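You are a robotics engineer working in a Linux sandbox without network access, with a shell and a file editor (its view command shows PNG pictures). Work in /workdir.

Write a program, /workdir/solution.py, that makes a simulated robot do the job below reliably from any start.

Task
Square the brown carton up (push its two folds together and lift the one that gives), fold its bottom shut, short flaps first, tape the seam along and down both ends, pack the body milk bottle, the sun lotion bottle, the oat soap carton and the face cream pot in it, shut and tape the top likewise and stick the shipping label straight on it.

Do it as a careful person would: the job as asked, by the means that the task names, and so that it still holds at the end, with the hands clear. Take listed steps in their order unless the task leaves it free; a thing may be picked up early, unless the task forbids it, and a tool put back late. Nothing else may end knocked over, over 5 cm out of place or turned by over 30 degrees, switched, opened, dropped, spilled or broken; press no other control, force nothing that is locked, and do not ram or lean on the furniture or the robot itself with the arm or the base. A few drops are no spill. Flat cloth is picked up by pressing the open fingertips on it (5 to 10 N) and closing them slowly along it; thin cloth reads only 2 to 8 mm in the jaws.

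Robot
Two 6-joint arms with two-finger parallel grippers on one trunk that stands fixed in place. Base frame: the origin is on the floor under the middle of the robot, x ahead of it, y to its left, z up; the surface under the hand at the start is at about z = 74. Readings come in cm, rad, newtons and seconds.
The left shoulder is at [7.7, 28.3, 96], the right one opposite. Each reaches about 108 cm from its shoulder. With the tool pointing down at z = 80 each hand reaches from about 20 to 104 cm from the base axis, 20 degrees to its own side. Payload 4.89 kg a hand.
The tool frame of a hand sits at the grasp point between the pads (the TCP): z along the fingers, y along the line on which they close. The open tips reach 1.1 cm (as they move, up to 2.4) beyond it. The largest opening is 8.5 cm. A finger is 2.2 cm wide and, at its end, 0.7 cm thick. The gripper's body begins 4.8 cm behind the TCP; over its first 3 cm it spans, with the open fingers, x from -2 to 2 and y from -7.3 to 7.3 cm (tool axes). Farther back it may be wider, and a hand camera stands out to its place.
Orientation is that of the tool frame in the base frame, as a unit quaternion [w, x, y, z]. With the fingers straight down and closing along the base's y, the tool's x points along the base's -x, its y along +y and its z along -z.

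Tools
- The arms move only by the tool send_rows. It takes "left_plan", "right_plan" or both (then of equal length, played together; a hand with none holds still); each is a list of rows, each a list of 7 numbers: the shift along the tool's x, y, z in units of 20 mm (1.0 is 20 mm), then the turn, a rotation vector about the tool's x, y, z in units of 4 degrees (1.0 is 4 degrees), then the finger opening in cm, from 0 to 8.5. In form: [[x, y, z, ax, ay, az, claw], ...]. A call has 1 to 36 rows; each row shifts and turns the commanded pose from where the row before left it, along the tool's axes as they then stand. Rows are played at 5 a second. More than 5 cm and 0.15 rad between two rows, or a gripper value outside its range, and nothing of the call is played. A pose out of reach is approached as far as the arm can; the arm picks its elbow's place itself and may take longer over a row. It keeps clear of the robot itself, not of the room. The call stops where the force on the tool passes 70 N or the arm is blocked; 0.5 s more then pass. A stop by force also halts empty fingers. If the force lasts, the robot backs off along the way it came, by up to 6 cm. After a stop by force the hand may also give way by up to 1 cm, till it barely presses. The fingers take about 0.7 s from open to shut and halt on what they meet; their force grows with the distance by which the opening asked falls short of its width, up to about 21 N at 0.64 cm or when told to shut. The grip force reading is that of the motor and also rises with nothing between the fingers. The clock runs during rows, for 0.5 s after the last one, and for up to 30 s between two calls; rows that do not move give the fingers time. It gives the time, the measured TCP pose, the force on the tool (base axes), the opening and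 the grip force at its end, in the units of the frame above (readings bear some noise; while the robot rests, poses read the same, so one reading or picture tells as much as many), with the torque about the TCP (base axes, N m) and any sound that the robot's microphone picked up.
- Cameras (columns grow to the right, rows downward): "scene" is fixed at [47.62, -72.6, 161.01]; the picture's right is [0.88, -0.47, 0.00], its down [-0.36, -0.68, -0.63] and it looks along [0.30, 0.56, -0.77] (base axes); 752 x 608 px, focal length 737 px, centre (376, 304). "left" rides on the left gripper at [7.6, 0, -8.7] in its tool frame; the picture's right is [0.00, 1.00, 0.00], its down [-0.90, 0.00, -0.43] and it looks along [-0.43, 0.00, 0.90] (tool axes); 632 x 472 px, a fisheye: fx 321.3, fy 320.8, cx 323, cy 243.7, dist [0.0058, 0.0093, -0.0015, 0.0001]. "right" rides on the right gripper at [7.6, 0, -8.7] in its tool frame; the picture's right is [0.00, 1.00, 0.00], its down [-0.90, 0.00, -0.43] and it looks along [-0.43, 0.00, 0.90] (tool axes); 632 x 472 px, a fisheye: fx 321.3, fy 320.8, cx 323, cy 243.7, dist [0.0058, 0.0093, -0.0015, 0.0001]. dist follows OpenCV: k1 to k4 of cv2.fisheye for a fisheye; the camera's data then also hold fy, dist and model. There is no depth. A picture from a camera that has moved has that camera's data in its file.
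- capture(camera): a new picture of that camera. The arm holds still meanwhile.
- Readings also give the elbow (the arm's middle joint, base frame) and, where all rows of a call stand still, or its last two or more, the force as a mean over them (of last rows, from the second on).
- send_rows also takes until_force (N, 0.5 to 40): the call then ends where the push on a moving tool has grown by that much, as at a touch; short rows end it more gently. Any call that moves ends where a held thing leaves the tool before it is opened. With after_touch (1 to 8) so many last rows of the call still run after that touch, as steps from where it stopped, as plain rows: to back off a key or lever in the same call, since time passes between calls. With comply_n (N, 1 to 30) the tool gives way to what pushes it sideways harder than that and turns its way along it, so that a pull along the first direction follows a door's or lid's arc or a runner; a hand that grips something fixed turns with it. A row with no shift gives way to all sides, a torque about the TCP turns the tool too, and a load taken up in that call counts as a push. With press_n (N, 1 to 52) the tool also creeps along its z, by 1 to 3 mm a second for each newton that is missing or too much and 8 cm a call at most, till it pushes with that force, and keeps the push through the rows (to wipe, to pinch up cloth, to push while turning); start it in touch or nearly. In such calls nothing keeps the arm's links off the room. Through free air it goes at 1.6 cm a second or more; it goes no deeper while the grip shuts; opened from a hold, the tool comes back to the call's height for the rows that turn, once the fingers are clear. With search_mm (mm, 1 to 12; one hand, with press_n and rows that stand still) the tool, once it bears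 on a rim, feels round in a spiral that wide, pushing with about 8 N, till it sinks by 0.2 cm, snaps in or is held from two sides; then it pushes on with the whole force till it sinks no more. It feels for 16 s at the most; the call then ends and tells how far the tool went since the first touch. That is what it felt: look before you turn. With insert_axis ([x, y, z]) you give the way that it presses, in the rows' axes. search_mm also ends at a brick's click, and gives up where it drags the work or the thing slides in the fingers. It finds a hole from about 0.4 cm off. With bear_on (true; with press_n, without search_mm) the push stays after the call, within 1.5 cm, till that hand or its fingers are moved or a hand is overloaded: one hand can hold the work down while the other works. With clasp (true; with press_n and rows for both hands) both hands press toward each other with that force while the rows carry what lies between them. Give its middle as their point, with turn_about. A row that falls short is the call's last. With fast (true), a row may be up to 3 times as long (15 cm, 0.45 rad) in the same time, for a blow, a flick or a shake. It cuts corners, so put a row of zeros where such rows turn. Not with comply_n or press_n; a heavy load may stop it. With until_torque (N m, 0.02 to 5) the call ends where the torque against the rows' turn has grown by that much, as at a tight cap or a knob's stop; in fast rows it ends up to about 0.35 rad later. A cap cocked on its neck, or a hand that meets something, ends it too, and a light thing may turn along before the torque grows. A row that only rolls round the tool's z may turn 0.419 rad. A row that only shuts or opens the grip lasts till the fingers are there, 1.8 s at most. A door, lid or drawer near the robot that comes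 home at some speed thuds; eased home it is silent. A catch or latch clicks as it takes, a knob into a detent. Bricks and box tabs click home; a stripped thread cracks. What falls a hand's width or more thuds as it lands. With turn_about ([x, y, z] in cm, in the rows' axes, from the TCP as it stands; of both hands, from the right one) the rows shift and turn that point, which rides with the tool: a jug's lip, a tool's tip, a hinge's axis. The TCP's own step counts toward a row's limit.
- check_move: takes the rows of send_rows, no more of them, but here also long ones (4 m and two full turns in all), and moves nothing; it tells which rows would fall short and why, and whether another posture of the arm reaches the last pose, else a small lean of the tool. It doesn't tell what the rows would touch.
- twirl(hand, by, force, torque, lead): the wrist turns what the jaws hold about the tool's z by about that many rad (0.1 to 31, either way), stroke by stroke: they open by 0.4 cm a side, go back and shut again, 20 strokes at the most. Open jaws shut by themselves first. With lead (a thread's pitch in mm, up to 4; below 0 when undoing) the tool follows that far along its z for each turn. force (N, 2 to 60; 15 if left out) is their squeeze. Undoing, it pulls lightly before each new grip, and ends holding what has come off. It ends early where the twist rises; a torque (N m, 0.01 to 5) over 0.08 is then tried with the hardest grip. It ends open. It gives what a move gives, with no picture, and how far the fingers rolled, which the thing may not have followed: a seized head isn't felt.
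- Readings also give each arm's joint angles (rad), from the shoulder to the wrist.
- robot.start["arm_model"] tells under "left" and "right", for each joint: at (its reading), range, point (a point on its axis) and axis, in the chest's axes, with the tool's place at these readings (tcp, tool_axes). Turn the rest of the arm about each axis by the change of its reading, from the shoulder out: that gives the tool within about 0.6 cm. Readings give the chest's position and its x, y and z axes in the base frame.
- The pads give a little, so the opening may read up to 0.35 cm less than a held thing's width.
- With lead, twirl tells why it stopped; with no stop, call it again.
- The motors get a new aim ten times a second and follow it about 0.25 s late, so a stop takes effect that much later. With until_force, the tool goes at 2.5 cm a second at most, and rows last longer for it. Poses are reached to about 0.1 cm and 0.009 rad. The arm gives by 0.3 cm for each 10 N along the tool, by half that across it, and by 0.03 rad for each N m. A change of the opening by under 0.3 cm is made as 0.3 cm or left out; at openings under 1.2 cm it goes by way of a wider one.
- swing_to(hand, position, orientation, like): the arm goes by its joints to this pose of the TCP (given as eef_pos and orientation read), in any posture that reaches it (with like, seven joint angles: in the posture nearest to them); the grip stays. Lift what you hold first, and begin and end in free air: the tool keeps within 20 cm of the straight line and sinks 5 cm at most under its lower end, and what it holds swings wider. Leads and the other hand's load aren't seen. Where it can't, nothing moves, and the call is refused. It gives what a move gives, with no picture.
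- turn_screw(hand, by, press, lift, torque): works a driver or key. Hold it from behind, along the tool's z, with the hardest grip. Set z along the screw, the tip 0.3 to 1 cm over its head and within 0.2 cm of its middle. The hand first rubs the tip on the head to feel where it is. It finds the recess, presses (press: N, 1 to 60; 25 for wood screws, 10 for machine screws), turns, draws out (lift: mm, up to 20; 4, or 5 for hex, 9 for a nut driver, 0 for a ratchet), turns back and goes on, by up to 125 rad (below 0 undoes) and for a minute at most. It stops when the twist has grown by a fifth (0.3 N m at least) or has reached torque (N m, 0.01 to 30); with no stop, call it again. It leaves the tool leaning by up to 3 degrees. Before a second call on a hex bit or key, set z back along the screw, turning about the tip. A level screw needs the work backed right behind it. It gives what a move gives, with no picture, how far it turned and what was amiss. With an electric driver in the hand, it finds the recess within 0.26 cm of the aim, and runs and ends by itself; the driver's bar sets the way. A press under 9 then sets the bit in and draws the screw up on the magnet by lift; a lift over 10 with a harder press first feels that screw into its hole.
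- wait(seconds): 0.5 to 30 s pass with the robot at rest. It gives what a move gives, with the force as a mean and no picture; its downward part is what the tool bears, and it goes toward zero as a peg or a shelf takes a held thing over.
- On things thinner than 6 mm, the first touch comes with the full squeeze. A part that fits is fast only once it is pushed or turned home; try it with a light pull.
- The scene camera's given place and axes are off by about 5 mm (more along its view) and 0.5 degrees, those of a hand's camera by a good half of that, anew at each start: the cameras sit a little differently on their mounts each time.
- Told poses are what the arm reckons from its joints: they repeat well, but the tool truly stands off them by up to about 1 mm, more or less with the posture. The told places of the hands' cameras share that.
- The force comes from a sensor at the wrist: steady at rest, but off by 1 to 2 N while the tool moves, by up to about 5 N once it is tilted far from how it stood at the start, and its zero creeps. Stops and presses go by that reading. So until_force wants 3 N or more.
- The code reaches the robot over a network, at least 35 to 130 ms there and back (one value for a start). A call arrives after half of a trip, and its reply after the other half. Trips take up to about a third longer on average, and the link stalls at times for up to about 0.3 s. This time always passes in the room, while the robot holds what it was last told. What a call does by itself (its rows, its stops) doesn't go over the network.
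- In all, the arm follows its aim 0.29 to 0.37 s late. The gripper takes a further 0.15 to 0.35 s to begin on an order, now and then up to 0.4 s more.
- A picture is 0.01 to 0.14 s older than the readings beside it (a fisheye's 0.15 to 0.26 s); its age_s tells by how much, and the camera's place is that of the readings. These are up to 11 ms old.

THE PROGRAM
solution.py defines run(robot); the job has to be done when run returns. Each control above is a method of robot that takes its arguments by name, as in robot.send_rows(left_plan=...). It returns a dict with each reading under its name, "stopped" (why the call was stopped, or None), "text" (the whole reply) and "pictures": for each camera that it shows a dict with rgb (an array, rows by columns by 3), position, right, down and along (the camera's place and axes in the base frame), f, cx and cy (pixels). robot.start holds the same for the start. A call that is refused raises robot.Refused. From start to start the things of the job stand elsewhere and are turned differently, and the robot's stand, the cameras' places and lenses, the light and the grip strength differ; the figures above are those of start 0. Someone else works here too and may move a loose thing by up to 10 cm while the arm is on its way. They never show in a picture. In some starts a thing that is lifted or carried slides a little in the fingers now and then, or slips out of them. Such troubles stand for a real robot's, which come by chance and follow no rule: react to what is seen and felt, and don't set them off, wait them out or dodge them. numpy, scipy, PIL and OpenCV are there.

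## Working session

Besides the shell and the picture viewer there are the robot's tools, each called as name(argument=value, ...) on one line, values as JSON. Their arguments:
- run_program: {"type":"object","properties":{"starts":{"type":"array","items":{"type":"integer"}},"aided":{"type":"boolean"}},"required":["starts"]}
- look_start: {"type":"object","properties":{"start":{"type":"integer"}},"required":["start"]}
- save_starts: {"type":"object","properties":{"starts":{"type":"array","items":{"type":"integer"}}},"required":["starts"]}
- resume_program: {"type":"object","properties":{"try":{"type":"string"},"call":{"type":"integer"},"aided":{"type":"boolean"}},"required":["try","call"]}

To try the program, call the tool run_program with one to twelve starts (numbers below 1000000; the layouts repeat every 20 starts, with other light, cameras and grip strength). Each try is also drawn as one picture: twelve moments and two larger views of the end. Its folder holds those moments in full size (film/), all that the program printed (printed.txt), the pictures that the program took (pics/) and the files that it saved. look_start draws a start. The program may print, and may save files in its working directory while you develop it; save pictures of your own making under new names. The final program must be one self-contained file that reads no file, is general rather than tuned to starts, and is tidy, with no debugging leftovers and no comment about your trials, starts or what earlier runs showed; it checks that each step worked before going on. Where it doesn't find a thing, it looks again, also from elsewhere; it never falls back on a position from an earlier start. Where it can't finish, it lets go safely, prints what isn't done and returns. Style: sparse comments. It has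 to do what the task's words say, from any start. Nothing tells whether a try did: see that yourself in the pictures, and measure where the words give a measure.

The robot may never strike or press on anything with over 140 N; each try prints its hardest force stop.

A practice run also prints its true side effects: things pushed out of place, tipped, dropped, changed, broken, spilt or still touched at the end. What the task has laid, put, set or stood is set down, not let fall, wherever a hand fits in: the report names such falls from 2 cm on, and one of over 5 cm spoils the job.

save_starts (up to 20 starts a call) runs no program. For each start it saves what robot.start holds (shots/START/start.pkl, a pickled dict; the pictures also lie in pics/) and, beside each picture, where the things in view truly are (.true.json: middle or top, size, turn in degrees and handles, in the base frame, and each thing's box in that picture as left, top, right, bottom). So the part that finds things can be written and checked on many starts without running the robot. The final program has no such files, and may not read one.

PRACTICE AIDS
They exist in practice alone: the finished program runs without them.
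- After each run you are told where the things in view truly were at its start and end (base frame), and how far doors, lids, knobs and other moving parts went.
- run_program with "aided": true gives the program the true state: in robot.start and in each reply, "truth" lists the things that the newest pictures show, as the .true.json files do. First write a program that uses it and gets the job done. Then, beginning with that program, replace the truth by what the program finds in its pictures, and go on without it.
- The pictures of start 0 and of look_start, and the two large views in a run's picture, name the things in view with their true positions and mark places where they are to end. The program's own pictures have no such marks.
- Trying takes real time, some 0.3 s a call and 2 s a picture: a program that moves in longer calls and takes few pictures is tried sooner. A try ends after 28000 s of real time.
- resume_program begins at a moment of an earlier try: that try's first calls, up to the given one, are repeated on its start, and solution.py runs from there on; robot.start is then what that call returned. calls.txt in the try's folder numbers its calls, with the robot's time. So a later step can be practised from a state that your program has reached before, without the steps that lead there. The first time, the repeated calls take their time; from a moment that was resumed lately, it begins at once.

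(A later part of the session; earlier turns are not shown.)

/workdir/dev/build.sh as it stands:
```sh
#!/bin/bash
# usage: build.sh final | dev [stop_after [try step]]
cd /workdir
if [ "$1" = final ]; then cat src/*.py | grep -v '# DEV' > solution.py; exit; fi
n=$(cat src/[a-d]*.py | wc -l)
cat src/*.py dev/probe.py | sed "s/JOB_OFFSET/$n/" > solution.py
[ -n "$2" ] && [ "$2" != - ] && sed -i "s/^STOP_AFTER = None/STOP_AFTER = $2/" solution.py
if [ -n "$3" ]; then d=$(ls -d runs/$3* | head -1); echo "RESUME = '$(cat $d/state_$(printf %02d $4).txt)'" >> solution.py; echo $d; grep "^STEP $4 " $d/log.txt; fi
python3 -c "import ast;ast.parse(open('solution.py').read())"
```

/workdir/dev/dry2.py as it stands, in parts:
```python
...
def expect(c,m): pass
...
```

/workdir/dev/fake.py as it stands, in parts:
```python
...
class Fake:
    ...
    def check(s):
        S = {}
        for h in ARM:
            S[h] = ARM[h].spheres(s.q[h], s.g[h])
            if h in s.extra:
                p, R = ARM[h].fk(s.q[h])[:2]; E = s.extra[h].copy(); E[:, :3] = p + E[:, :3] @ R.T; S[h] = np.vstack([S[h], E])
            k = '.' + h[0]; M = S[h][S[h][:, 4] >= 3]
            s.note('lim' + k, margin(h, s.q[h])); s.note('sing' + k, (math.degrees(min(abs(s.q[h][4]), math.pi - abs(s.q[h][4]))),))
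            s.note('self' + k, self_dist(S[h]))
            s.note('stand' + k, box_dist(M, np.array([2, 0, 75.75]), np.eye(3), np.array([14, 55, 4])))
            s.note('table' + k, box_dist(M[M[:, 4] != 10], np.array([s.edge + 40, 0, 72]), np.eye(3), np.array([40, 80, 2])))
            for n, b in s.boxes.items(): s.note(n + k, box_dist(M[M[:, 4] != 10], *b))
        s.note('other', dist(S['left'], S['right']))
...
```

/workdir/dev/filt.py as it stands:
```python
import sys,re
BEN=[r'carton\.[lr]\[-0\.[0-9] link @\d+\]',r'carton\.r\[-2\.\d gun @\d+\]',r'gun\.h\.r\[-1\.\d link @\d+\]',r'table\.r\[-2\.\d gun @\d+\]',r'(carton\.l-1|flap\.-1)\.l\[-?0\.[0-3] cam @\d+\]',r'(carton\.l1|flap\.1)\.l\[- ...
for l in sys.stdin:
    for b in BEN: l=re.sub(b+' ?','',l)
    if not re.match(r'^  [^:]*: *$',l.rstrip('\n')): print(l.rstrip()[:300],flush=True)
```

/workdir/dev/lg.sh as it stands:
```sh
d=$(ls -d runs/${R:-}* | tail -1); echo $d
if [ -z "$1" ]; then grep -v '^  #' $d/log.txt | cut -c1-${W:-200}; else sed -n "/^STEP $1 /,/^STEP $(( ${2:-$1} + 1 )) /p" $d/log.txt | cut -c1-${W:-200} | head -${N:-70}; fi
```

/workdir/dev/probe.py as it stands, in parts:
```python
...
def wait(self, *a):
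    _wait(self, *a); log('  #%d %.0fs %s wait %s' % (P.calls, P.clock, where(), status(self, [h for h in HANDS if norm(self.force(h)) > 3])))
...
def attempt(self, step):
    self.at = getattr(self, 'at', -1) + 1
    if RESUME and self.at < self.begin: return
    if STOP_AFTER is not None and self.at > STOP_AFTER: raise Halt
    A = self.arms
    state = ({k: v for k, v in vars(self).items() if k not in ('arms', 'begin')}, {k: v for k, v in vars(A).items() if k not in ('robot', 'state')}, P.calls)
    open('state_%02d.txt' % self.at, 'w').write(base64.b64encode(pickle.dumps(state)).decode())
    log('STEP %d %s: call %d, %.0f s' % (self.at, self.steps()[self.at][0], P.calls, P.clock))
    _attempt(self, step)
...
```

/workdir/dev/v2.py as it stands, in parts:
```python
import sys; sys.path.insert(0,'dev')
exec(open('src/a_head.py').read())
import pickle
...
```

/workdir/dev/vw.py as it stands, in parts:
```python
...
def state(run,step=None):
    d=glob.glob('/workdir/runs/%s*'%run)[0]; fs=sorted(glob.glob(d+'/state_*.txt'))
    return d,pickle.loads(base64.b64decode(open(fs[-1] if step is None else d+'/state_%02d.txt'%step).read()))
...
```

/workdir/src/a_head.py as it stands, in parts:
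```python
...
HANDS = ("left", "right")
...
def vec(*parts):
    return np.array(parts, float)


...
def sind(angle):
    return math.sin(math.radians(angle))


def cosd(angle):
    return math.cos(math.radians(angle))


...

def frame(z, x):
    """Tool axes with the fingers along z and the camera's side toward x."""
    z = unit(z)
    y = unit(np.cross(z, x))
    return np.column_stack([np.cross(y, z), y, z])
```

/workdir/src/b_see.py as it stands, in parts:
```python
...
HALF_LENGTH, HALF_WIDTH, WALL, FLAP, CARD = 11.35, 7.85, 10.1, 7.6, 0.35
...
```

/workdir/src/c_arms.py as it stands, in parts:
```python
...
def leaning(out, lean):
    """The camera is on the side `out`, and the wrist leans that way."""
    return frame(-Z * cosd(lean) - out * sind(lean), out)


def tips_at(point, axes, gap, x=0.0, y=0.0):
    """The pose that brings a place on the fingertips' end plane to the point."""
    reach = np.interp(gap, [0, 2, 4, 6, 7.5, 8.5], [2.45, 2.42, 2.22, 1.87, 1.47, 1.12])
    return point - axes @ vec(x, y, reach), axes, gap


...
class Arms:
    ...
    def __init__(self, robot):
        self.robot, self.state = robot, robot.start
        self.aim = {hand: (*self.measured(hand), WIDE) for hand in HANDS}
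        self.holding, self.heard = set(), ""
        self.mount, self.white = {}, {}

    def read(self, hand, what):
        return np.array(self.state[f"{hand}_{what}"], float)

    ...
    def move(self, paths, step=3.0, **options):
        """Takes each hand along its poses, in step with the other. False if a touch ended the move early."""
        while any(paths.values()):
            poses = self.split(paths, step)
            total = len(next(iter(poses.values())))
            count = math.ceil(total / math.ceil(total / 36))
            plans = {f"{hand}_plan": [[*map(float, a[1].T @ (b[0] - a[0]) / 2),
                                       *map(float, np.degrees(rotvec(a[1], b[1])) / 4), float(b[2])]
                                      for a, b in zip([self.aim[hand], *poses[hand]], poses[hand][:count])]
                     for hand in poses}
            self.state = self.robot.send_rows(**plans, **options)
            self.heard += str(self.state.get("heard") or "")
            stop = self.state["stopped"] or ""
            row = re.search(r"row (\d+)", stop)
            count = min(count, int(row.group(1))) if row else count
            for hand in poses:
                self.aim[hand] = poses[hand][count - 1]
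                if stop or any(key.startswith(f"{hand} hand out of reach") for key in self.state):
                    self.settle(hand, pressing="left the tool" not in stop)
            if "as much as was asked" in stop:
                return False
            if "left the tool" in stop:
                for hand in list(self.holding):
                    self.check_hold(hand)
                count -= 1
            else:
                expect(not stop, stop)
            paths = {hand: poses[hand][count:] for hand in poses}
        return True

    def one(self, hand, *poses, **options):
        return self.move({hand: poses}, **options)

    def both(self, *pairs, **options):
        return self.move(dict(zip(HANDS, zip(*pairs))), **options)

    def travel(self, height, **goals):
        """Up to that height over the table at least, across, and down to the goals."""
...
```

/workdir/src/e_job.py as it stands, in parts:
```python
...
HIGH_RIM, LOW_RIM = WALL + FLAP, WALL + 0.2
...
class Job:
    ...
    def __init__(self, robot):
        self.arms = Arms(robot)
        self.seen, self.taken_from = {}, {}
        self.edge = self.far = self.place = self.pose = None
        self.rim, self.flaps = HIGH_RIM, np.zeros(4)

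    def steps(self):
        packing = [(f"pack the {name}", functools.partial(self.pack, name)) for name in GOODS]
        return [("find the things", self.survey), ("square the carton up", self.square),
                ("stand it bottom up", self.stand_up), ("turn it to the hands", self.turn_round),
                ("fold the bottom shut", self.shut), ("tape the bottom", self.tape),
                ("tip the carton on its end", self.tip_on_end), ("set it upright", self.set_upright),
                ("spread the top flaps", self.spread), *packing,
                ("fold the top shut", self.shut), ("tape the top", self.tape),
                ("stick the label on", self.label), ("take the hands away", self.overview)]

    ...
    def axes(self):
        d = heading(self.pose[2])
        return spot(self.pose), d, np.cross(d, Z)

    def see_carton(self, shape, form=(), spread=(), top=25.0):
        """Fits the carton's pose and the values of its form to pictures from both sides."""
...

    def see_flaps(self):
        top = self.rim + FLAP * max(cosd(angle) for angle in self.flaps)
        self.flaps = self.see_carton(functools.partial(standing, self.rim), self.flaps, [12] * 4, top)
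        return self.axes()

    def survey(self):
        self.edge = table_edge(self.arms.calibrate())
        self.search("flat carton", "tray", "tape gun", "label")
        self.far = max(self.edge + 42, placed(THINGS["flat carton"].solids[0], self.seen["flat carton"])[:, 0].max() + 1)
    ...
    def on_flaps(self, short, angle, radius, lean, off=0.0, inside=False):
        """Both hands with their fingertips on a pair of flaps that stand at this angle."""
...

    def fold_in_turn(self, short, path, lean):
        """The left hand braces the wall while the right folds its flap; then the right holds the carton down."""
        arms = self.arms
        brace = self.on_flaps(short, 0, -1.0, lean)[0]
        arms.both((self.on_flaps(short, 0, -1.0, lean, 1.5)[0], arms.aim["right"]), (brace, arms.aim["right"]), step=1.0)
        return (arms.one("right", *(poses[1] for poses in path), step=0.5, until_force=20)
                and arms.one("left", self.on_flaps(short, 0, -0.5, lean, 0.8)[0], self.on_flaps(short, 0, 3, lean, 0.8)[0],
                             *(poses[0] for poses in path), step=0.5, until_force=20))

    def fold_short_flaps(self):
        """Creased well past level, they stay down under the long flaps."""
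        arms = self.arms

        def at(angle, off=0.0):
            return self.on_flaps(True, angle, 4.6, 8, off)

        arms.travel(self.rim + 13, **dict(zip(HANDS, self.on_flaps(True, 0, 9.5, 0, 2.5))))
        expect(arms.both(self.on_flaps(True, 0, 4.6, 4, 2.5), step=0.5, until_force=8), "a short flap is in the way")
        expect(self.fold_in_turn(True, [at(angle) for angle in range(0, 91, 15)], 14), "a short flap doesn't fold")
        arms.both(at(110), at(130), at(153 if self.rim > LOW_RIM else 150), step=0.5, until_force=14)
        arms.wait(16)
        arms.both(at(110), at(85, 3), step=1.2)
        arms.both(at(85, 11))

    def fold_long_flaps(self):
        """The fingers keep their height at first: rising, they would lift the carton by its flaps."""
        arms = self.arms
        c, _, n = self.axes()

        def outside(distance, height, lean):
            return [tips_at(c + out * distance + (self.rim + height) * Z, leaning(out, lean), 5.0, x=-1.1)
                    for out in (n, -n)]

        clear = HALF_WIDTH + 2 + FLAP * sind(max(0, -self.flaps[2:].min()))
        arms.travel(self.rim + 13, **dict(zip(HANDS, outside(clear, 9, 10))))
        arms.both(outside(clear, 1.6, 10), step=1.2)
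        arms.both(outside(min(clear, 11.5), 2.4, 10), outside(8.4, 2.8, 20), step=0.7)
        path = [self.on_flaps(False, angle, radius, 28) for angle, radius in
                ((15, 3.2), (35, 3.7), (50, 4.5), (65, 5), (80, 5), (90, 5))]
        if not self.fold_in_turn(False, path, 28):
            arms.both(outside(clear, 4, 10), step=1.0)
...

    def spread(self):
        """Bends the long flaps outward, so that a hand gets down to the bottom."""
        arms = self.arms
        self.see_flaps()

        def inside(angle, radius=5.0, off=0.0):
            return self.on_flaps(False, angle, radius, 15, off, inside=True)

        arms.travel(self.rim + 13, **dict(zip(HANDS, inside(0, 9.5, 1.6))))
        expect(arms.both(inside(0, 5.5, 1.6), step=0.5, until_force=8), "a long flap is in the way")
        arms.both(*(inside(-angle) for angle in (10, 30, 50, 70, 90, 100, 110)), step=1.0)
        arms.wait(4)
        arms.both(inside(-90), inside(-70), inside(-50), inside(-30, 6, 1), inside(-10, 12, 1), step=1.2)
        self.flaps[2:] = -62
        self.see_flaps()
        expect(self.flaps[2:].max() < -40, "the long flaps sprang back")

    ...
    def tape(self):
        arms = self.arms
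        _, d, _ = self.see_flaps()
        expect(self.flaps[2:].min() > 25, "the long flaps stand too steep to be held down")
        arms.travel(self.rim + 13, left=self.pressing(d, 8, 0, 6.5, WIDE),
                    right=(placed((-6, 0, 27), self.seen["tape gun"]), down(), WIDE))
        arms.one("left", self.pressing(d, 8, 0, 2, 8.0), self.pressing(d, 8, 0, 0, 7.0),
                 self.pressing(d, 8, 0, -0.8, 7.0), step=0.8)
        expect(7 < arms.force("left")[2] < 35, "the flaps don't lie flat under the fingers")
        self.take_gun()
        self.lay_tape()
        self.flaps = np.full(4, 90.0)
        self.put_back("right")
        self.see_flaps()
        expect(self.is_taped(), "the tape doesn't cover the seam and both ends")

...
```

```bash
cd /workdir; python3 - <<'EOF'
p='src/e_job.py'; s=open(p).read()
old=s[s.index("    def fold_in_turn("):s.index("    def spread(self):")]
new='''    def fold_in_turn(self, short, path, lean):
        """Each hand folds its flap while the other braces the wall, or the carton would slide; then both do."""
        arms = self.arms
        ready, beside, brace = (self.on_flaps(short, 0, radius, lean, off)
                                for radius, off in ((3, 1.2), (-0.8, 1.2), (-1, 0)))
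        for own, other in ((1, 0), (0, 1)):
            arms.one(HANDS[other], ready[other], beside[other], brace[other], step=1.0)
            folded = arms.one(HANDS[own], *(poses[own] for poses in path), step=0.5, until_force=20)
            arms.one(HANDS[own], *(poses[own] for poses in path[-2::-1] if folded), ready[own], step=1.2)
            arms.one(HANDS[other], beside[other], ready[other], step=1.0)
            expect(folded, "a flap catches")
        arms.both(*path, step=1.0)

    def fold_short_flaps(self):
        """Creased well past level, they stay down under the long flaps."""
        arms = self.arms
        self.see_flaps()

        def at(angle, off=0.0):
            return self.on_flaps(True, angle, 4.6, 8, off)

        arms.travel(self.rim + 13, **dict(zip(HANDS, self.on_flaps(True, 0, 9.5, 0, 2.5))))
        expect(arms.both(self.on_flaps(True, 0, 4.6, 4, 2.5), step=0.5, until_force=8), "a short flap is in the way")
        self.fold_in_turn(True, [at(angle) for angle in range(0, 91, 15)], 14)
        self.flaps[:2] = 60
        arms.both(at(110), at(130), at(153 if self.rim > LOW_RIM else 150), step=0.5, until_force=14)
        arms.wait(16)
        arms.both(at(110), at(85, 3), step=1.2)
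        arms.both(at(85, 11))
        self.flaps[:2] = 88
        self.see_flaps()
        expect(self.flaps[:2].min() > 70, "a short flap doesn't stay down")

    def fold_long_flaps(self):
        """The fingers keep their height at first: rising, they would lift the carton by its flaps."""
        arms = self.arms
        c, _, n = self.see_flaps()

        def outside(distance, height, lean):
            return [tips_at(c + out * distance + (self.rim + height) * Z, leaning(out, lean), 5.0, x=-1.1)
                    for out in (n, -n)]

        clear = HALF_WIDTH + 2 + FLAP * sind(max(0, -self.flaps[2:].min()))
        arms.travel(self.rim + 13, **dict(zip(HANDS, outside(clear, 9, 10))))
        expect(arms.both(outside(clear, 1.6, 10), step=0.5, until_force=8), "a long flap is in the way")
        arms.both(outside(min(clear, 11.5), 2.4, 10), outside(8.4, 2.8, 20), step=0.7)
        self.flaps[2:] = 10
        path = [self.on_flaps(False, angle, radius, 28) for angle, radius in
                ((15, 3.2), (35, 3.7), (50, 4.5), (65, 5), (80, 5), (90, 5))]
        self.fold_in_turn(False, path, 28)
        arms.both(self.on_flaps(False, 96, 5, 28), step=0.5)
        arms.wait(8)
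        arms.both(*path[4:1:-1], self.on_flaps(False, 30, 5, 28, 3), step=1.2)
        self.flaps = vec(90, 90, 45, 45)
        self.see_flaps()
        expect(self.flaps[2:].min() > 28, "a long flap doesn't stay down")

'''
s=s.replace(old,new)
s=s.replace('''                ("fold the bottom shut", self.shut), ("tape the bottom", self.tape),
''','''                ("fold the bottom's short flaps", self.fold_short_flaps),
                ("fold the bottom's long flaps", self.fold_long_flaps), ("tape the bottom", self.tape),
''')
s=s.replace('''                ("fold the top shut", self.shut), ("tape the top", self.tape),
''','''                ("fold the top's short flaps", self.fold_short_flaps),
                ("fold the top's long flaps", self.fold_long_flaps), ("tape the top", self.tape),
''')
s=s.replace('''    def see_flaps(self):
        top = self.rim + FLAP * max(cosd(angle) for angle in self.flaps)
        self.flaps = self.see_carton(functools.partial(standing, self.rim), self.flaps, [12] * 4, top)
        return self.axes()
''','''    def see_flaps(self):
        """Looks at the standing carton, unless that is what the arms have just done."""
        if self.arms.state is not self.last_look:
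            top = self.rim + FLAP * max(cosd(angle) for angle in self.flaps)
            self.flaps = self.see_carton(functools.partial(standing, self.rim), self.flaps, [12] * 4, top)
            self.last_look = self.arms.state
        return self.axes()
''')
s=s.replace("self.edge = self.far = self.place = self.pose = None","self.edge = self.far = self.place = self.pose = self.last_look = None")
s=s.replace('''        expect(self.flaps[2:].min() > 25, "the long flaps stand too steep to be held down")
''','')
open(p,'w').write(s)
p='src/c_arms.py'; s=open(p).read()
s=s.replace('''        self.holding, self.heard = set(), ""
        self.mount, self.white = {}, {}
''','''        self.holding, self.mount, self.white = set(), {}, {}
''').replace('''            self.heard += str(self.state.get("heard") or "")
''','')
open(p,'w').write(s)
p='src/a_head.py'; s=open(p).read()
s=s.replace("\n\n\n\n\ndef frame","\n\n\ndef frame"); open(p,'w').write(s)
EOF
sed -i "s/if k not in ('arms', 'begin')}/if k not in ('arms', 'begin', 'last_look')}/" dev/probe.py
dev/build.sh dev; (OMP_NUM_THREADS=1 python3 dev/dry2.py 0 8 10 17| python3 dev/filt.py) 2>&1 | tail -50
```

```text
0 edge 52 place [63.5  0. ] t=850
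  square the carton up: gun.r[0.1 link @168]
8 edge 36 place [59.  0.] t=835
  tape the top: board.r[2.2 gun @427]
10 edge 56 place [68.2  0. ] t=833
  fold the bottom's short flaps: lim.r[-77.1 3 @128]
  fold the bottom's long flaps: lim.r[-107.1 3 @303]
  tape the bottom: lim.r[-131.5 3 @463] stand.r[2.9 fore @427]
  tip the carton on its end: lim.r[-127.2 3 @227]
  set it upright: lim.r[-125.5 3 @227]
  spread the top flaps: lim.r[-102.7 3 @364]
  pack the body milk bottle: lim.r[-83.9 3 @110]
  pack the sun lotion bottle: lim.r[-83.9 3 @128]
  pack the oat soap carton: lim.r[-83.9 3 @128]
  pack the face cream pot: lim.r[-83.9 3 @128]
  fold the top's short flaps: lim.r[-88.6 3 @128]
  fold the top's long flaps: lim.r[-106.9 3 @303]
  tape the top: lim.r[-138.3 3 @463] stand.r[2.4 fore @427]
  stick the label on: lim.r[-132.2 3 @597]
  take the hands away: lim.r[-131.5 3 @89]
17 edge 46 place [59.  3.] t=874
```

```bash
cd /workdir; sed -i 's/for angle in range(0, 91, 15)\], 14)/for angle in range(0, 91, 15)], 9)/' src/e_job.py; sed -i "s/s.note('lim' + k, margin(h, s.q\[h\]));/s.note('lim' + k, margin(h, s.q[h]));/" dev/fake.py; (OMP_NUM_THREADS=1 python3 dev/dry2.py 10 12| python3 dev/filt.py) 2>&1 | tail -50; dev/build.sh dev
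```

```text
10 edge 56 place [68.2  0. ] t=833
12 edge 52 place [63.5  0. ] t=841
  tape the bottom: board.r[2.1 gun @81]
  tape the top: board.r[2.1 gun @81]
```

run_program(starts=[11,16,10,0], aided=true)

```text
start 11: the program ran to its end; ended at 992 s after 477 calls; force stops 0; side effects: none; picture: runs/039_start11/film.png
truly, at the start (base frame, cm): brown carton middle [64.4, 2.9, 74.2], turned -17.0 degrees; body milk bottle middle [72.9, 33.1, 75.7], turned 118.0 degrees; brown carton inside top [63.1, -1.4, 81.8], turned -17.0 degrees; sun lotion bottle middle [68.9, 40.6, 75.7], turned 118.0 degrees; oat soap carton middle [85.3, 39.7, 75.9], turned 118.0 degrees; face cream pot middle [81.3, 47.2, 76.4], turned 118.0 degrees; shipping label middle [64.6, -43.8, 81.5], turned -111.0 degrees; yellow kit tray middle [76.7, 39.9, 74.9], turned 118.0 degrees; brown carton left bottom flap middle [58.6, -4.2, 74.8], turned to 0.0 degrees (shut 90.0, open 0.0); brown carton front bottom flap middle [61.8, -5.6, 74.2], turned to 0.0 degrees (shut 90.0, open 0.0); red tape gun middle [75.4, -24.7, 76.9], turned 21.0 degrees; brown carton back bottom flap middle [76.2, -9.9, 75.1], turned to 0.0 degrees (shut 90.0, open 0.0); brown carton left wall middle [61.0, 3.9, 74.8], turned to 2.0 degrees (shut 90.0, open 0.0); brown carton left top flap middle [63.4, 12.1, 74.8], turned to 0.0 degrees (shut 90.0, open 0.0); brown carton right bottom flap middle [79.7, -10.5, 74.4], turned to -0.0 degrees (shut 90.0, open 0.0); brown carton front top flap middle [66.9, 11.4, 74.2], turned to 0.0 degrees (shut 90.0, open 0.0)
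truly, at the end (base frame, cm): brown carton middle [58.6, -7.1, 79.2], turned 160.0 degrees; shipping label middle [60.2, -2.9, 84.5], turned -111.0 degrees; brown carton back top flap middle [62.1, 3.9, 84.3], turned to 90.2 degrees (shut 90.0, open 0.0); brown carton left top flap middle [67.9, -2.5, 83.9], turned to 90.0 degrees (shut 90.0, open 0.0); brown carton front top flap middle [60.0, -3.5, 84.3], turned to 90.3 degrees (shut 90.0, open 0.0); red tape gun middle [75.4, -24.2, 76.9], turned 20.0 degrees; brown carton back wall middle [63.4, 7.5, 79.2], turned to 92.5 degrees (shut 90.0, open 0.0); brown carton left wall middle [71.5, -3.7, 79.2], turned to 87.5 degrees (shut 90.0, open 0.0); brown carton right top flap middle [54.2, 2.9, 83.9], turned to 90.0 degrees (shut 90.0, open 0.0)
truly, parts that move: brown carton left bottom flap turns from 90 (shut) to 0 (open) degrees: 0 at the start, -0.3 to 150.6 on the way, 89.7 at the end; brown carton front bottom flap turns from 90 (shut) to 0 (open) degrees: 0 at the start, 0 to 90.4 on the way, 90 at the end; brown carton back bottom flap turns from 90 (shut) to 0 (open) degrees: 0 at the start, 0 to 90.3 on the way, 90 at the end; brown carton left wall turns from 90 (shut) to 0 (open) degrees: 2 at the start, 2 to 135 on the way, 87.5 at the end; brown carton left top flap turns from 90 (shut) to 0 (open) degrees: 0 at the start, 0 to 146.9 on the way, 90 at the end; brown carton right bottom flap turns from 90 (shut) to 0 (open) degrees: -0 at the start, -0.2 to 150.3 on the way, 89.7 at the end; brown carton front top flap turns from 90 (shut) to 0 (open) degrees: 0 at the start, -105.4 to 90.3 on the way, 90.3 at the end; brown carton back wall turns from 90 (shut) to 0 (open) degrees: 178 at the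 start, 45 to 178 on the way, 92.5 at the end
Trying again: the oat soap carton doesn't go in
Trying again: the oat soap carton doesn't go in
The carton is packed, taped and labelled.

start 16: the program ran to its end; ended at 578 s after 285 calls; force stops 0; side effects: none; picture: runs/039_start16/film.png
truly, at the start (base frame, cm): brown carton middle [58.9, 8.6, 74.2], turned -12.0 degrees; body milk bottle middle [50.2, 44.4, 75.7], turned -1.0 degrees; brown carton inside top [57.9, 4.2, 81.8], turned -12.0 degrees; sun lotion bottle middle [58.6, 44.3, 75.7], turned -1.0 degrees; oat soap carton middle [49.9, 30.4, 75.9], turned -1.0 degrees; face cream pot middle [58.3, 30.2, 76.4], turned -1.0 degrees; shipping label middle [56.8, -47.2, 81.5], turned -120.0 degrees; yellow kit tray middle [54.3, 37.8, 74.9], turned -1.0 degrees; red tape gun middle [67.2, -24.4, 76.9], turned -22.0 degrees; brown carton back bottom flap middle [71.6, -3.3, 75.1], turned to 0.0 degrees (shut 90.0, open 0.0); brown carton front bottom flap middle [57.0, -0.1, 74.2], turned to 0.0 degrees (shut 90.0, open 0.0); brown carton left bottom flap middle [53.6, 1.0, 74.8], turned to 0.0 degrees (shut 90.0, open 0.0); brown carton right bottom flap middle [75.1, -3.7, 74.4], turned to -0.0 degrees (shut 90.0, open 0.0); brown carton back wall middle [73.5, 5.4, 75.1], turned to 178.0 degrees (shut 90.0, open 0.0); brown carton left wall middle [55.4, 9.3, 74.8], turned to 2.0 degrees (shut 90.0, open 0.0); brown carton left top flap middle [57.2, 17.6, 74.8], turned to 0.0 degrees (shut 90.0, open 0.0)
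truly, at the end (base frame, cm): brown carton middle [48.5, -3.4, 86.6], turned -12.0 degrees; body milk bottle middle [50.2, 44.4, 75.7], turned -1.0 degrees; brown carton inside top [50.0, 4.1, 91.1], turned -12.0 degrees; sun lotion bottle middle [58.6, 44.3, 75.7], turned -1.0 degrees; oat soap carton middle [49.9, 30.4, 75.9], turned -1.0 degrees; face cream pot middle [58.3, 30.2, 76.4], turned -1.0 degrees; shipping label middle [56.8, -47.2, 81.5], turned -120.0 degrees; red tape gun middle [68.3, -23.5, 76.9], turned -19.0 degrees; brown carton left bottom flap middle [43.1, 5.3, 91.3], turned to 90.8 degrees (shut 90.0, open 0.0); brown carton front bottom flap middle [49.1, -0.5, 94.0], turned to 53.2 degrees (shut 90.0, open 0.0); brown carton back bottom flap middle [51.6, 8.5, 94.0], turned to 53.3 degrees (shut 90.0, open 0.0); brown carton left wall middle [39.4, 6.3, 86.6], turned to 87.4 degrees (shut 90.0, open 0.0); brown carton back wall middle [52.2, 11.5, 86.6], turned to 92.6 degrees (shut 90.0, open 0.0); brown carton right wall middle [61.3, 1.8, 86.6], turned to 87.4 degrees (shut 90.0, open 0.0); brown carton front top flap middle [48.5, -3.4, 77.8], turned to 0.9 degrees (shut 90.0, open 0.0); brown carton right top flap middle [61.3, 1.7, 78.2], turned to 0.0 degrees (shut 90.0, open 0.0)
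truly, parts that move: brown carton back bottom flap turns from 90 (shut) to 0 (open) degrees: 0 at the start, -0.2 to 90.3 on the way, 53.3 at the end; brown carton front bottom flap turns from 90 (shut) to 0 (open) degrees: 0 at the start, 0 to 90.3 on the way, 53.2 at the end; brown carton left bottom flap turns from 90 (shut) to 0 (open) degrees: 0 at the start, -0.3 to 150.1 on the way, 90.8 at the end; brown carton right bottom flap turns from 90 (shut) to 0 (open) degrees: -0 at the start, -0.2 to 150 on the way, 90.5 at the end; brown carton back wall turns from 90 (shut) to 0 (open) degrees: 178 at the start, 45 to 178 on the way, 92.6 at the end; brown carton left wall turns from 90 (shut) to 0 (open) degrees: 2 at the start, 2 to 135 on the way, 87.4 at the end; brown carton left top flap turns from 90 (shut) to 0 (open) degrees: 0 at the start, 0 to 0.6 on the way, 0.1 at the end; brown carton back top flap turns from 90 (shut) to 0 (open) degrees: 0 at the start, 0 to 2.9 on the way, 0.8 at the end
Trying again: the roller doesn't bear on the carton
Trying again: the roller doesn't bear on the carton
Trying again: the roller doesn't bear on the carton
Stopped because the roller doesn't bear on the carton. Not done: tape the bottom; tip the carton on its end; set it upright; spread the top flaps; pack the body milk bottle; pack the sun lotion bottle; pack the oat soap carton; pack the face cream pot; fold the top's short flaps; fold the top's long flaps; tape the top; stick the label on.

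start 10: the program ran to its end; ended at 879 s after 414 calls; force stops 0; side effects: none; picture: runs/039_start10/film.png
truly, at the start (base frame, cm): brown carton middle [74.5, 9.0, 74.2], turned -75.0 degrees; body milk bottle middle [87.5, 38.8, 75.7], turned -98.0 degrees; brown carton inside top [70.2, 7.8, 81.8], turned -75.0 degrees; sun lotion bottle middle [86.3, 30.5, 75.7], turned -98.0 degrees; oat soap carton middle [73.6, 40.9, 75.9], turned -98.0 degrees; face cream pot middle [72.4, 32.6, 76.4], turned -98.0 degrees; shipping label middle [77.4, -46.7, 81.5], turned -119.0 degrees; brown carton back bottom flap middle [69.9, -7.8, 75.1], turned to 0.0 degrees (shut 90.0, open 0.0); brown carton right bottom flap middle [71.2, -11.1, 74.4], turned to -0.0 degrees (shut 90.0, open 0.0); brown carton front bottom flap middle [66.0, 6.6, 74.2], turned to 0.0 degrees (shut 90.0, open 0.0); brown carton left bottom flap middle [65.4, 10.1, 74.8], turned to 0.0 degrees (shut 90.0, open 0.0); brown carton back wall middle [78.5, -5.5, 75.1], turned to 178.0 degrees (shut 90.0, open 0.0); brown carton right wall middle [79.4, -8.9, 74.4], turned to 2.0 degrees (shut 90.0, open 0.0); brown carton left wall middle [73.6, 12.4, 74.8], turned to 2.0 degrees (shut 90.0, open 0.0); red tape gun middle [77.5, -30.4, 76.9], turned 0.0 degrees; brown carton back top flap middle [87.0, -3.1, 75.1], turned to 0.0 degrees (shut 90.0, open 0.0)
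truly, at the end (base frame, cm): brown carton middle [68.2, -7.6, 79.2], turned 160.0 degrees; shipping label middle [69.7, -3.3, 84.5], turned -112.0 degrees; brown carton front top flap middle [69.5, -4.0, 84.3], turned to 90.2 degrees (shut 90.0, open 0.0); brown carton back top flap middle [71.5, 3.5, 84.3], turned to 90.2 degrees (shut 90.0, open 0.0); brown carton left top flap middle [77.4, -2.9, 83.9], turned to 89.9 degrees (shut 90.0, open 0.0); brown carton right top flap middle [63.6, 2.4, 83.9], turned to 90.0 degrees (shut 90.0, open 0.0); brown carton back wall middle [72.8, 7.1, 79.2], turned to 92.5 degrees (shut 90.0, open 0.0); red tape gun middle [77.8, -30.2, 76.9], turned -1.0 degrees; brown carton left wall middle [81.0, -4.0, 79.2], turned to 87.5 degrees (shut 90.0, open 0.0); brown carton right wall middle [60.0, 3.6, 79.2], turned to 87.5 degrees (shut 90.0, open 0.0)
truly, parts that move: brown carton back bottom flap turns from 90 (shut) to 0 (open) degrees: 0 at the start, 0 to 90.3 on the way, 90 at the end; brown carton right bottom flap turns from 90 (shut) to 0 (open) degrees: -0 at the start, -0 to 149.8 on the way, 89.7 at the end; brown carton front bottom flap turns from 90 (shut) to 0 (open) degrees: 0 at the start, 0 to 90.3 on the way, 90 at the end; brown carton left bottom flap turns from 90 (shut) to 0 (open) degrees: 0 at the start, -0.4 to 149.6 on the way, 89.7 at the end; brown carton back wall turns from 90 (shut) to 0 (open) degrees: 178 at the start, 45 to 178 on the way, 92.5 at the end; brown carton right wall turns from 90 (shut) to 0 (open) degrees: 2 at the start, 2 to 135 on the way, 87.5 at the end; brown carton left wall turns from 90 (shut) to 0 (open) degrees: 2 at the start, 2 to 135 on the way, 87.5 at the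 end; brown carton back top flap turns from 90 (shut) to 0 (open) degrees: 0 at the start, -105.2 to 90.3 on the way, 90.2 at the end
The carton is packed, taped and labelled.

start 0: the program ran to its end; ended at 567 s after 275 calls; force stops 0; side effects: none; picture: runs/039_start0/film.png
truly, at the start (base frame, cm): brown carton middle [74.5, 5.7, 74.2], turned -61.0 degrees; body milk bottle middle [78.8, 45.1, 75.7], turned -87.0 degrees; brown carton inside top [70.6, 3.5, 81.8], turned -61.0 degrees; sun lotion bottle middle [79.3, 36.7, 75.7], turned -87.0 degrees; oat soap carton middle [64.8, 44.4, 75.9], turned -87.0 degrees; face cream pot middle [65.2, 36.0, 76.4], turned -87.0 degrees; shipping label middle [73.2, -47.4, 81.5], turned -62.0 degrees; brown carton front bottom flap middle [66.8, 1.3, 74.2], turned to 0.0 degrees (shut 90.0, open 0.0); brown carton left bottom flap middle [65.4, 4.6, 74.8], turned to 0.0 degrees (shut 90.0, open 0.0); brown carton back bottom flap middle [74.1, -11.8, 75.1], turned to 0.0 degrees (shut 90.0, open 0.0); yellow kit tray middle [72.5, 40.6, 74.9], turned -87.0 degrees; brown carton right bottom flap middle [76.2, -14.6, 74.4], turned to -0.0 degrees (shut 90.0, open 0.0); brown carton left wall middle [72.8, 8.7, 74.8], turned to 2.0 degrees (shut 90.0, open 0.0); brown carton back wall middle [81.9, -7.4, 75.1], turned to 178.0 degrees (shut 90.0, open 0.0); brown carton right wall middle [83.6, -10.5, 74.4], turned to 2.0 degrees (shut 90.0, open 0.0); red tape gun middle [79.0, -26.9, 76.9], turned -9.0 degrees
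truly, at the end (base frame, cm): brown carton middle [54.2, -3.3, 86.6], turned -15.0 degrees; body milk bottle middle [78.8, 45.1, 75.7], turned -87.0 degrees; brown carton inside top [56.3, 4.1, 91.1], turned -15.0 degrees; sun lotion bottle middle [79.3, 36.7, 75.7], turned -87.0 degrees; oat soap carton middle [64.8, 44.4, 75.9], turned -87.0 degrees; face cream pot middle [65.2, 36.0, 76.4], turned -87.0 degrees; shipping label middle [73.2, -47.4, 81.5], turned -62.0 degrees; red tape gun middle [80.4, -26.8, 76.9], turned -11.0 degrees; brown carton left bottom flap middle [49.4, 5.8, 91.2], turned to 91.7 degrees (shut 90.0, open 0.0); brown carton front bottom flap middle [55.0, -0.4, 94.0], turned to 52.8 degrees (shut 90.0, open 0.0); brown carton back bottom flap middle [58.1, 8.4, 94.0], turned to 53.2 degrees (shut 90.0, open 0.0); brown carton left wall middle [45.8, 7.0, 86.6], turned to 87.4 degrees (shut 90.0, open 0.0); label feeder middle [75.4, -46.2, 77.7], turned -62.0 degrees; brown carton right bottom flap middle [63.7, 2.2, 91.3], turned to 90.3 degrees (shut 90.0, open 0.0); brown carton back wall middle [58.9, 11.3, 86.6], turned to 92.6 degrees (shut 90.0, open 0.0); brown carton right wall middle [67.4, 1.0, 86.6], turned to 87.4 degrees (shut 90.0, open 0.0)
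truly, parts that move: brown carton front bottom flap turns from 90 (shut) to 0 (open) degrees: 0 at the start, 0 to 90.4 on the way, 52.8 at the end; brown carton left bottom flap turns from 90 (shut) to 0 (open) degrees: 0 at the start, -0.1 to 152 on the way, 91.7 at the end; brown carton back bottom flap turns from 90 (shut) to 0 (open) degrees: 0 at the start, 0 to 90.3 on the way, 53.2 at the end; brown carton right bottom flap turns from 90 (shut) to 0 (open) degrees: -0 at the start, -0.3 to 149.6 on the way, 90.3 at the end; brown carton left wall turns from 90 (shut) to 0 (open) degrees: 2 at the start, 2 to 135 on the way, 87.4 at the end; brown carton back wall turns from 90 (shut) to 0 (open) degrees: 178 at the start, 45 to 178 on the way, 92.6 at the end; brown carton right wall turns from 90 (shut) to 0 (open) degrees: 2 at the start, 2 to 135 on the way, 87.4 at the end; brown carton left top flap turns from 90 (shut) to 0 (open) degrees: 0 at the start, 0 to 0.2 on the way, 0.2 at the end
Trying again: the roller doesn't bear on the carton
Trying again: the roller doesn't bear on the carton
Trying again: the roller doesn't bear on the carton
Stopped because the roller doesn't bear on the carton. Not done: tape the bottom; tip the carton on its end; set it upright; spread the top flaps; pack the body milk bottle; pack the sun lotion bottle; pack the oat soap carton; pack the face cream pot; fold the top's short flaps; fold the top's long flaps; tape the top; stick the label on.
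```

```bash
cd /workdir; R=039_start16 W=230 N=40 dev/lg.sh 6;  R=039_start0 W=230 N=34 dev/lg.sh 6 | tail -22
```

```text
runs/039_start16
STEP 6 tape the bottom: call 103, 253 s
  #104 258s tape:479 l(50.8 3.1 99.9) F(1.1 0.8 0.8) g8.5 r(65.6 -22.8 101.0) F(0.2 0.8 -0.1) g8.5 C(56.1 -6.9 86.6)-19/90 mid(58.90 0.25 86.60) W87 Fb53 Bb53 Lb91 Rb91 
  #105 261s tape:481 l(50.6 3.2 93.7) F(1.4 1.3 14.2) g7.3 C(56.1 -6.9 86.6)-19/90 mid(58.90 0.25 86.60) W87 Fb90 Bb90 Lb91 Rb91 
  #106 263s find:110 r(65.6 -22.7 101.1) F(0.3 -0.2 0.5) g8.5 C(56.1 -6.9 86.6)-19/90 mid(58.90 0.25 86.60) W87 Fb90 Bb90 Lb91 Rb91 
  #107 264s find:111 wait l(50.6 3.2 93.7) F(1.8 1.1 14.2) g7.3 C(56.1 -6.9 86.6)-19/90 mid(58.90 0.25 86.60) W87 Fb90 Bb90 Lb91 Rb91 
SEE #108 find:111 tape gun: (71.0 -24.6 -20.6) share 0.77 true None  (0.1s)
  #109 266s take_gun:383 r(61.0 -23.6 84.0) F(0.7 0.4 0.9) g8.5 C(56.1 -6.9 86.6)-19/90 mid(58.90 0.25 86.60) W87 Fb90 Bb90 Lb91 Rb91 
  #110 268s take_gun:384 wait l(50.6 3.2 93.7) F(1.9 1.0 14.2) g7.3 C(56.1 -6.9 86.6)-19/90 mid(58.90 0.25 86.60) W87 Fb90 Bb90 Lb91 Rb91 
SEE #111 take_gun:384 tape gun: (70.7 -24.4 -19.8) share 0.86 true (70.6 -25.0 -22.0) err(-0.18 0.55 2.23) (0.1s)
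  #112 272s take_gun:387 r(61.0 -23.4 76.8) F(0.7 -0.2 1.0) g5.0 C(56.1 -6.9 86.6)-19/90 mid(58.90 0.25 86.60) W87 Fb90 Bb90 Lb91 Rb91 
  #113 273s take_gun:389 r(61.0 -23.4 76.8) F(0.7 -0.2 1.0) g2.2 C(56.1 -6.9 86.6)-19/90 mid(58.90 0.25 86.60) W87 Fb90 Bb90 Lb91 Rb91 
  #114 274s take_gun:389 wait l(50.6 3.2 93.7) F(1.6 1.1 14.2) g7.3 C(56.1 -6.9 86.6)-19/90 mid(58.90 0.25 86.60) W87 Fb90 Bb90 Lb91 Rb91 
  #115 279s take_gun:390 r(61.1 -23.5 105.4) F(0.9 0.2 -3.7) g2.2 C(56.1 -6.9 86.6)-19/90 mid(58.90 0.25 86.60) W87 Fb90 Bb90 Lb91 Rb91 
  #116 283s lay_tape:419 r(76.8 -6.0 121.1) F(-1.1 2.7 -4.4) g2.2 C(56.1 -6.9 86.6)-19/90 mid(58.90 0.25 86.60) W87 Fb90 Bb90 Lb91 Rb91 
  #117 285s lay_tape:421 r(75.9 -5.6 114.1) F(-0.8 2.7 -4.0) g2.2 C(56.1 -6.9 86.6)-19/90 mid(58.90 0.25 86.60) W87 Fb90 Bb90 Lb91 Rb91 
  #118 286s see_roller:402 wait l(50.6 3.2 93.7) F(1.2 1.2 14.2) g7.3 r(75.9 -5.6 114.1) F(-0.6 2.7 -4.0) g2.2 C(56.1 -6.9 86.6)-19/90 mid(58.90 0.25 86.60) W87 Fb90 Bb90 Lb91 Rb91 
FIT #119 see_roller:409 (9.56 19.87) share 0.67 | C(56.1 -6.9 86.6)-19/90 mid(58.90 0.25 86.60) W87 Fb90 Bb90 Lb91 Rb91 (0.0s)
GUN true sag 10.5 grip (-20.20 3.45 -0.34)
  #120 287s lay_tape:421 r(75.8 -5.6 113.7) F(-1.3 3.3 -3.7) g2.2 C(56.1 -6.9 86.6)-19/90 mid(58.90 0.25 86.60) W87 Fb90 Bb90 Lb91 Rb91 
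  #121 288s see_roller:402 wait l(50.6 3.2 93.7) F(1.1 1.1 14.2) g7.3 r(75.8 -5.6 113.7) F(-1.2 3.4 -3.9) g2.2 C(56.1 -6.9 86.6)-19/90 mid(58.90 0.25 86.60) W87 Fb90 Bb90 Lb91 Rb91 
FIT #122 see_roller:409 (10.10 17.80) share 0.69 | C(56.1 -6.9 86.6)-19/90 mid(58.90 0.25 86.60) W87 Fb90 Bb90 Lb91 Rb91 (0.0s)
GUN true sag 10.1 grip (-20.23 3.46 -0.35)
  #123 290s lay_tape:421 r(75.8 -5.6 111.6) F(-1.4 2.4 -4.0) g2.2 C(56.1 -6.9 86.6)-19/90 mid(58.90 0.25 86.60) W87 Fb90 Bb90 Lb91 Rb91 
  #124 291s see_roller:402 wait l(50.6 3.2 93.7) F(1.2 1.2 14.2) g7.3 r(75.8 -5.6 111.6) F(-1.5 2.6 -4.2) g2.2 C(56.1 -6.9 86.6)-19/90 mid(58.90 0.25 86.60) W87 Fb90 Bb90 Lb91 Rb91 
FIT #125 see_roller:409 (10.26 17.73) share 0.70 | C(56.1 -6.9 86.6)-19/90 mid(58.90 0.25 86.60) W87 Fb90 Bb90 Lb91 Rb91 (0.0s)
GUN true sag 10.6 grip (-20.16 3.43 -0.37)
  #126 293s roll:427 r(75.9 -5.6 103.5) F(-1.1 3.1 -3.7) g2.2 C(56.1 -6.9 86.6)-19/90 mid(58.90 0.25 86.60) W87 Fb90 Bb90 Lb91 Rb91 
  #127 294s lay_tape:443 wait l(50.6 3.2 93.7) F(1.3 1.2 14.2) g7.3 r(75.9 -5.6 103.5) F(-1.0 3.1 -3.7) g2.2 C(56.1 -6.9 86.6)-19/90 mid(58.90 0.25 86.60) W87 Fb90 Bb90 Lb91 Rb91 
  #128 296s roll:427 r(72.7 -4.5 103.6) F(4.1 1.2 -4.0) g2.2 C(56.1 -6.9 86.7)-19/90 mid(58.90 0.25 86.70) W87 Fb90 Bb90 Lb91 Rb91 
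  #129 297s bear:434 wait l(50.6 3.2 93.7) F(-0.2 1.8 14.3) g7.3 r(72.7 -4.5 103.6) F(4.2 1.2 -4.0) g2.2 C(56.1 -6.9 86.7)-19/90 mid(58.90 0.25 86.70) W87 Fb90 Bb90 Lb91 Rb91 
  #130 298s roll:427 r(72.5 -4.4 103.6) F(4.7 0.3 -4.7) g2.3 C(56.1 -6.9 86.7)-19/90 mid(58.90 0.25 86.70) W87 Fb90 Bb90 Lb91 Rb91 
  #131 299s bear:434 wait l(50.5 3.2 93.7) F(-1.0 2.3 13.9) g7.4 r(72.5 -4.4 103.6) F(4.7 0.5 -4.8) g2.3 C(56.1 -6.9 86.7)-19/90 mid(58.90 0.25 86.70) W87 Fb90 Bb90 Lb91 Rb91 
STOP #132 302s roll:427 of 12 rows: None heard rip
  #132 302s roll:427 r(68.7 -3.1 109.6) F(2.9 1.4 -4.4) g2.3 C(56.0 -6.9 86.7)-19/90 mid(58.85 0.25 86.70) W87 Fb90 Bb90 Lb91 Rb91 ['heard:rip']
STOP #133 305s roll:427 of 9 rows: None heard rip
  #133 305s roll:427 r(67.7 -2.8 111.0) F(4.2 1.2 -4.2) g2.2 C(56.0 -6.9 86.7)-19/90 mid(58.85 0.25 86.70) W87 Fb90 Bb90 Lb91 Rb91 ['heard:rip']
  #134 306s roll:427 r(66.9 -2.5 110.8) F(6.2 1.0 -3.7) g2.3 C(56.0 -6.9 86.7)-19/90 mid(58.80 0.25 86.70) W87 Fb90 Bb90 Lb91 Rb91 Ft2 
  #135 308s bear:434 wait l(50.5 3.2 93.7) F(-3.5 3.0 14.2) g7.4 r(66.9 -2.4 110.8) F(5.8 0.8 -3.9) g2.3 C(56.0 -6.9 86.7)-19/90 mid(58.80 0.25 86.70) W87 Fb90 Bb90 Lb91 Rb91 Ft2 
  #136 308s roll:427 r(66.8 -2.5 110.5) F(4.8 1.0 -3.1) g2.4 C(56.0 -6.9 86.7)-19/90 mid(58.80 0.25 86.70) W87 Fb90 Bb90 Lb91 Rb91 Ft2 
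  #137 310s bear:434 wait l(50.5 3.2 93.7) F(-2.6 2.7 14.1) g7.4 r(66.8 -2.5 110.5) F(5.1 1.1 -3.1) g2.4 C(56.0 -6.9 86.7)-19/90 mid(58.80 0.25 86.70) W87 Fb90 Bb90 Lb91 Rb91 Ft2 
  #107 256s take_gun:390 r(72.7 -27.5 105.6) F(-0.3 -1.4 -4.4) g2.2 C(60.8 -6.9 86.6)-21/90 mid(63.80 0.20 86.60) W87 Fb90 Bb90 Lb92 Rb91 
  #108 260s lay_tape:419 r(81.4 -6.2 121.1) F(-2.5 -4.4 -4.1) g2.2 C(60.8 -6.9 86.6)-21/90 mid(63.80 0.20 86.60) W87 Fb90 Bb90 Lb92 Rb91 
  #109 262s lay_tape:421 r(80.5 -5.9 114.2) F(-2.2 -4.6 -3.8) g2.2 C(60.8 -6.9 86.6)-21/90 mid(63.80 0.20 86.60) W87 Fb90 Bb90 Lb92 Rb91 
  #110 263s see_roller:402 wait l(55.6 3.4 93.7) F(1.0 0.4 15.7) g7.2 r(80.5 -5.9 114.2) F(-2.4 -4.5 -3.9) g2.2 C(60.8 -6.9 86.6)-21/90 mid(63.80 0.20 86.60) W87 Fb90 Bb90 Lb92 Rb91 
FIT #111 see_roller:409 (12.43 20.21) share 0.63 | C(60.8 -6.9 86.6)-21/90 mid(63.80 0.20 86.60) W87 Fb90 Bb90 Lb92 Rb91 (0.0s)
GUN true sag 12.2 grip (-20.41 3.49 -0.22)
  #112 264s lay_tape:421 r(80.5 -6.0 114.1) F(-2.1 -3.4 -3.9) g2.2 C(60.8 -6.9 86.6)-21/90 mid(63.80 0.20 86.60) W87 Fb90 Bb90 Lb92 Rb91 
  #113 265s see_roller:402 wait l(55.6 3.4 93.7) F(1.0 0.5 15.7) g7.2 r(80.5 -6.0 114.1) F(-2.1 -3.7 -4.0) g2.2 C(60.8 -6.9 86.6)-21/90 mid(63.80 0.20 86.60) W87 Fb90 Bb90 Lb92 Rb91 
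FIT #114 see_roller:409 (12.62 17.98) share 0.76 | C(60.8 -6.9 86.6)-21/90 mid(63.80 0.20 86.60) W87 Fb90 Bb90 Lb92 Rb91 (0.1s)
GUN true sag 11.9 grip (-20.35 3.47 -0.18)
  #115 267s lay_tape:421 r(80.5 -6.0 111.9) F(-2.1 -3.8 -4.4) g2.2 C(60.8 -6.9 86.6)-21/90 mid(63.80 0.20 86.60) W87 Fb90 Bb90 Lb92 Rb91 
  #116 268s see_roller:402 wait l(55.6 3.4 93.7) F(1.0 0.4 15.7) g7.2 r(80.5 -6.0 111.9) F(-2.1 -3.7 -4.5) g2.2 C(60.8 -6.9 86.6)-21/90 mid(63.80 0.20 86.60) W87 Fb90 Bb90 Lb92 Rb91 
FIT #117 see_roller:409 (13.07 17.92) share 0.70 | C(60.8 -6.9 86.6)-21/90 mid(63.80 0.20 86.60) W87 Fb90 Bb90 Lb92 Rb91 (0.1s)
GUN true sag 11.9 grip (-20.32 3.43 -0.17)
  #118 270s roll:427 r(80.5 -6.0 103.8) F(-2.2 -4.2 -4.0) g2.2 C(60.8 -6.9 86.6)-21/90 mid(63.80 0.20 86.60) W87 Fb90 Bb90 Lb92 Rb91 
  #119 271s lay_tape:443 wait l(55.6 3.4 93.7) F(1.0 0.4 15.6) g7.2 r(80.5 -6.0 103.8) F(-2.1 -4.1 -4.2) g2.2 C(60.8 -6.9 86.6)-21/90 mid(63.80 0.20 86.60) W87 Fb90 Bb90 Lb92 Rb91 
  #120 274s roll:427 r(77.4 -4.9 103.9) F(3.4 -5.6 -3.8) g2.2 C(60.8 -6.9 86.7)-21/90 mid(63.80 0.20 86.70) W87 Fb90 Bb90 Lb92 Rb90 
  #121 275s bear:434 wait l(55.5 3.4 93.7) F(-0.7 1.1 15.8) g7.3 r(77.4 -4.9 103.9) F(3.5 -5.6 -3.9) g2.2 C(60.8 -6.9 86.7)-21/90 mid(63.80 0.20 86.70) W87 Fb90 Bb90 Lb92 Rb90 
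  #122 276s roll:427 r(77.2 -4.8 103.9) F(3.6 -5.7 -4.5) g2.3 C(60.8 -6.9 86.7)-21/90 mid(63.80 0.20 86.70) W87 Fb90 Bb90 Lb92 Rb90 
  #123 277s bear:434 wait l(55.5 3.4 93.7) F(-0.9 1.2 15.8) g7.3 r(77.2 -4.8 103.9) F(3.6 -5.9 -4.4) g2.3 C(60.8 -6.9 86.7)-21/90 mid(63.80 0.20 86.70) W87 Fb90 Bb90 Lb92 Rb90 
STOP #124 280s roll:427 of 12 rows: None heard rip
  #124 280s roll:427 r(73.5 -3.4 109.8) F(1.3 -5.7 -4.7) g2.3 C(60.7 -6.9 86.7)-21/90 mid(63.75 0.20 86.70) W87 Fb90 Bb90 Lb92 Rb90 ['heard:rip']
```

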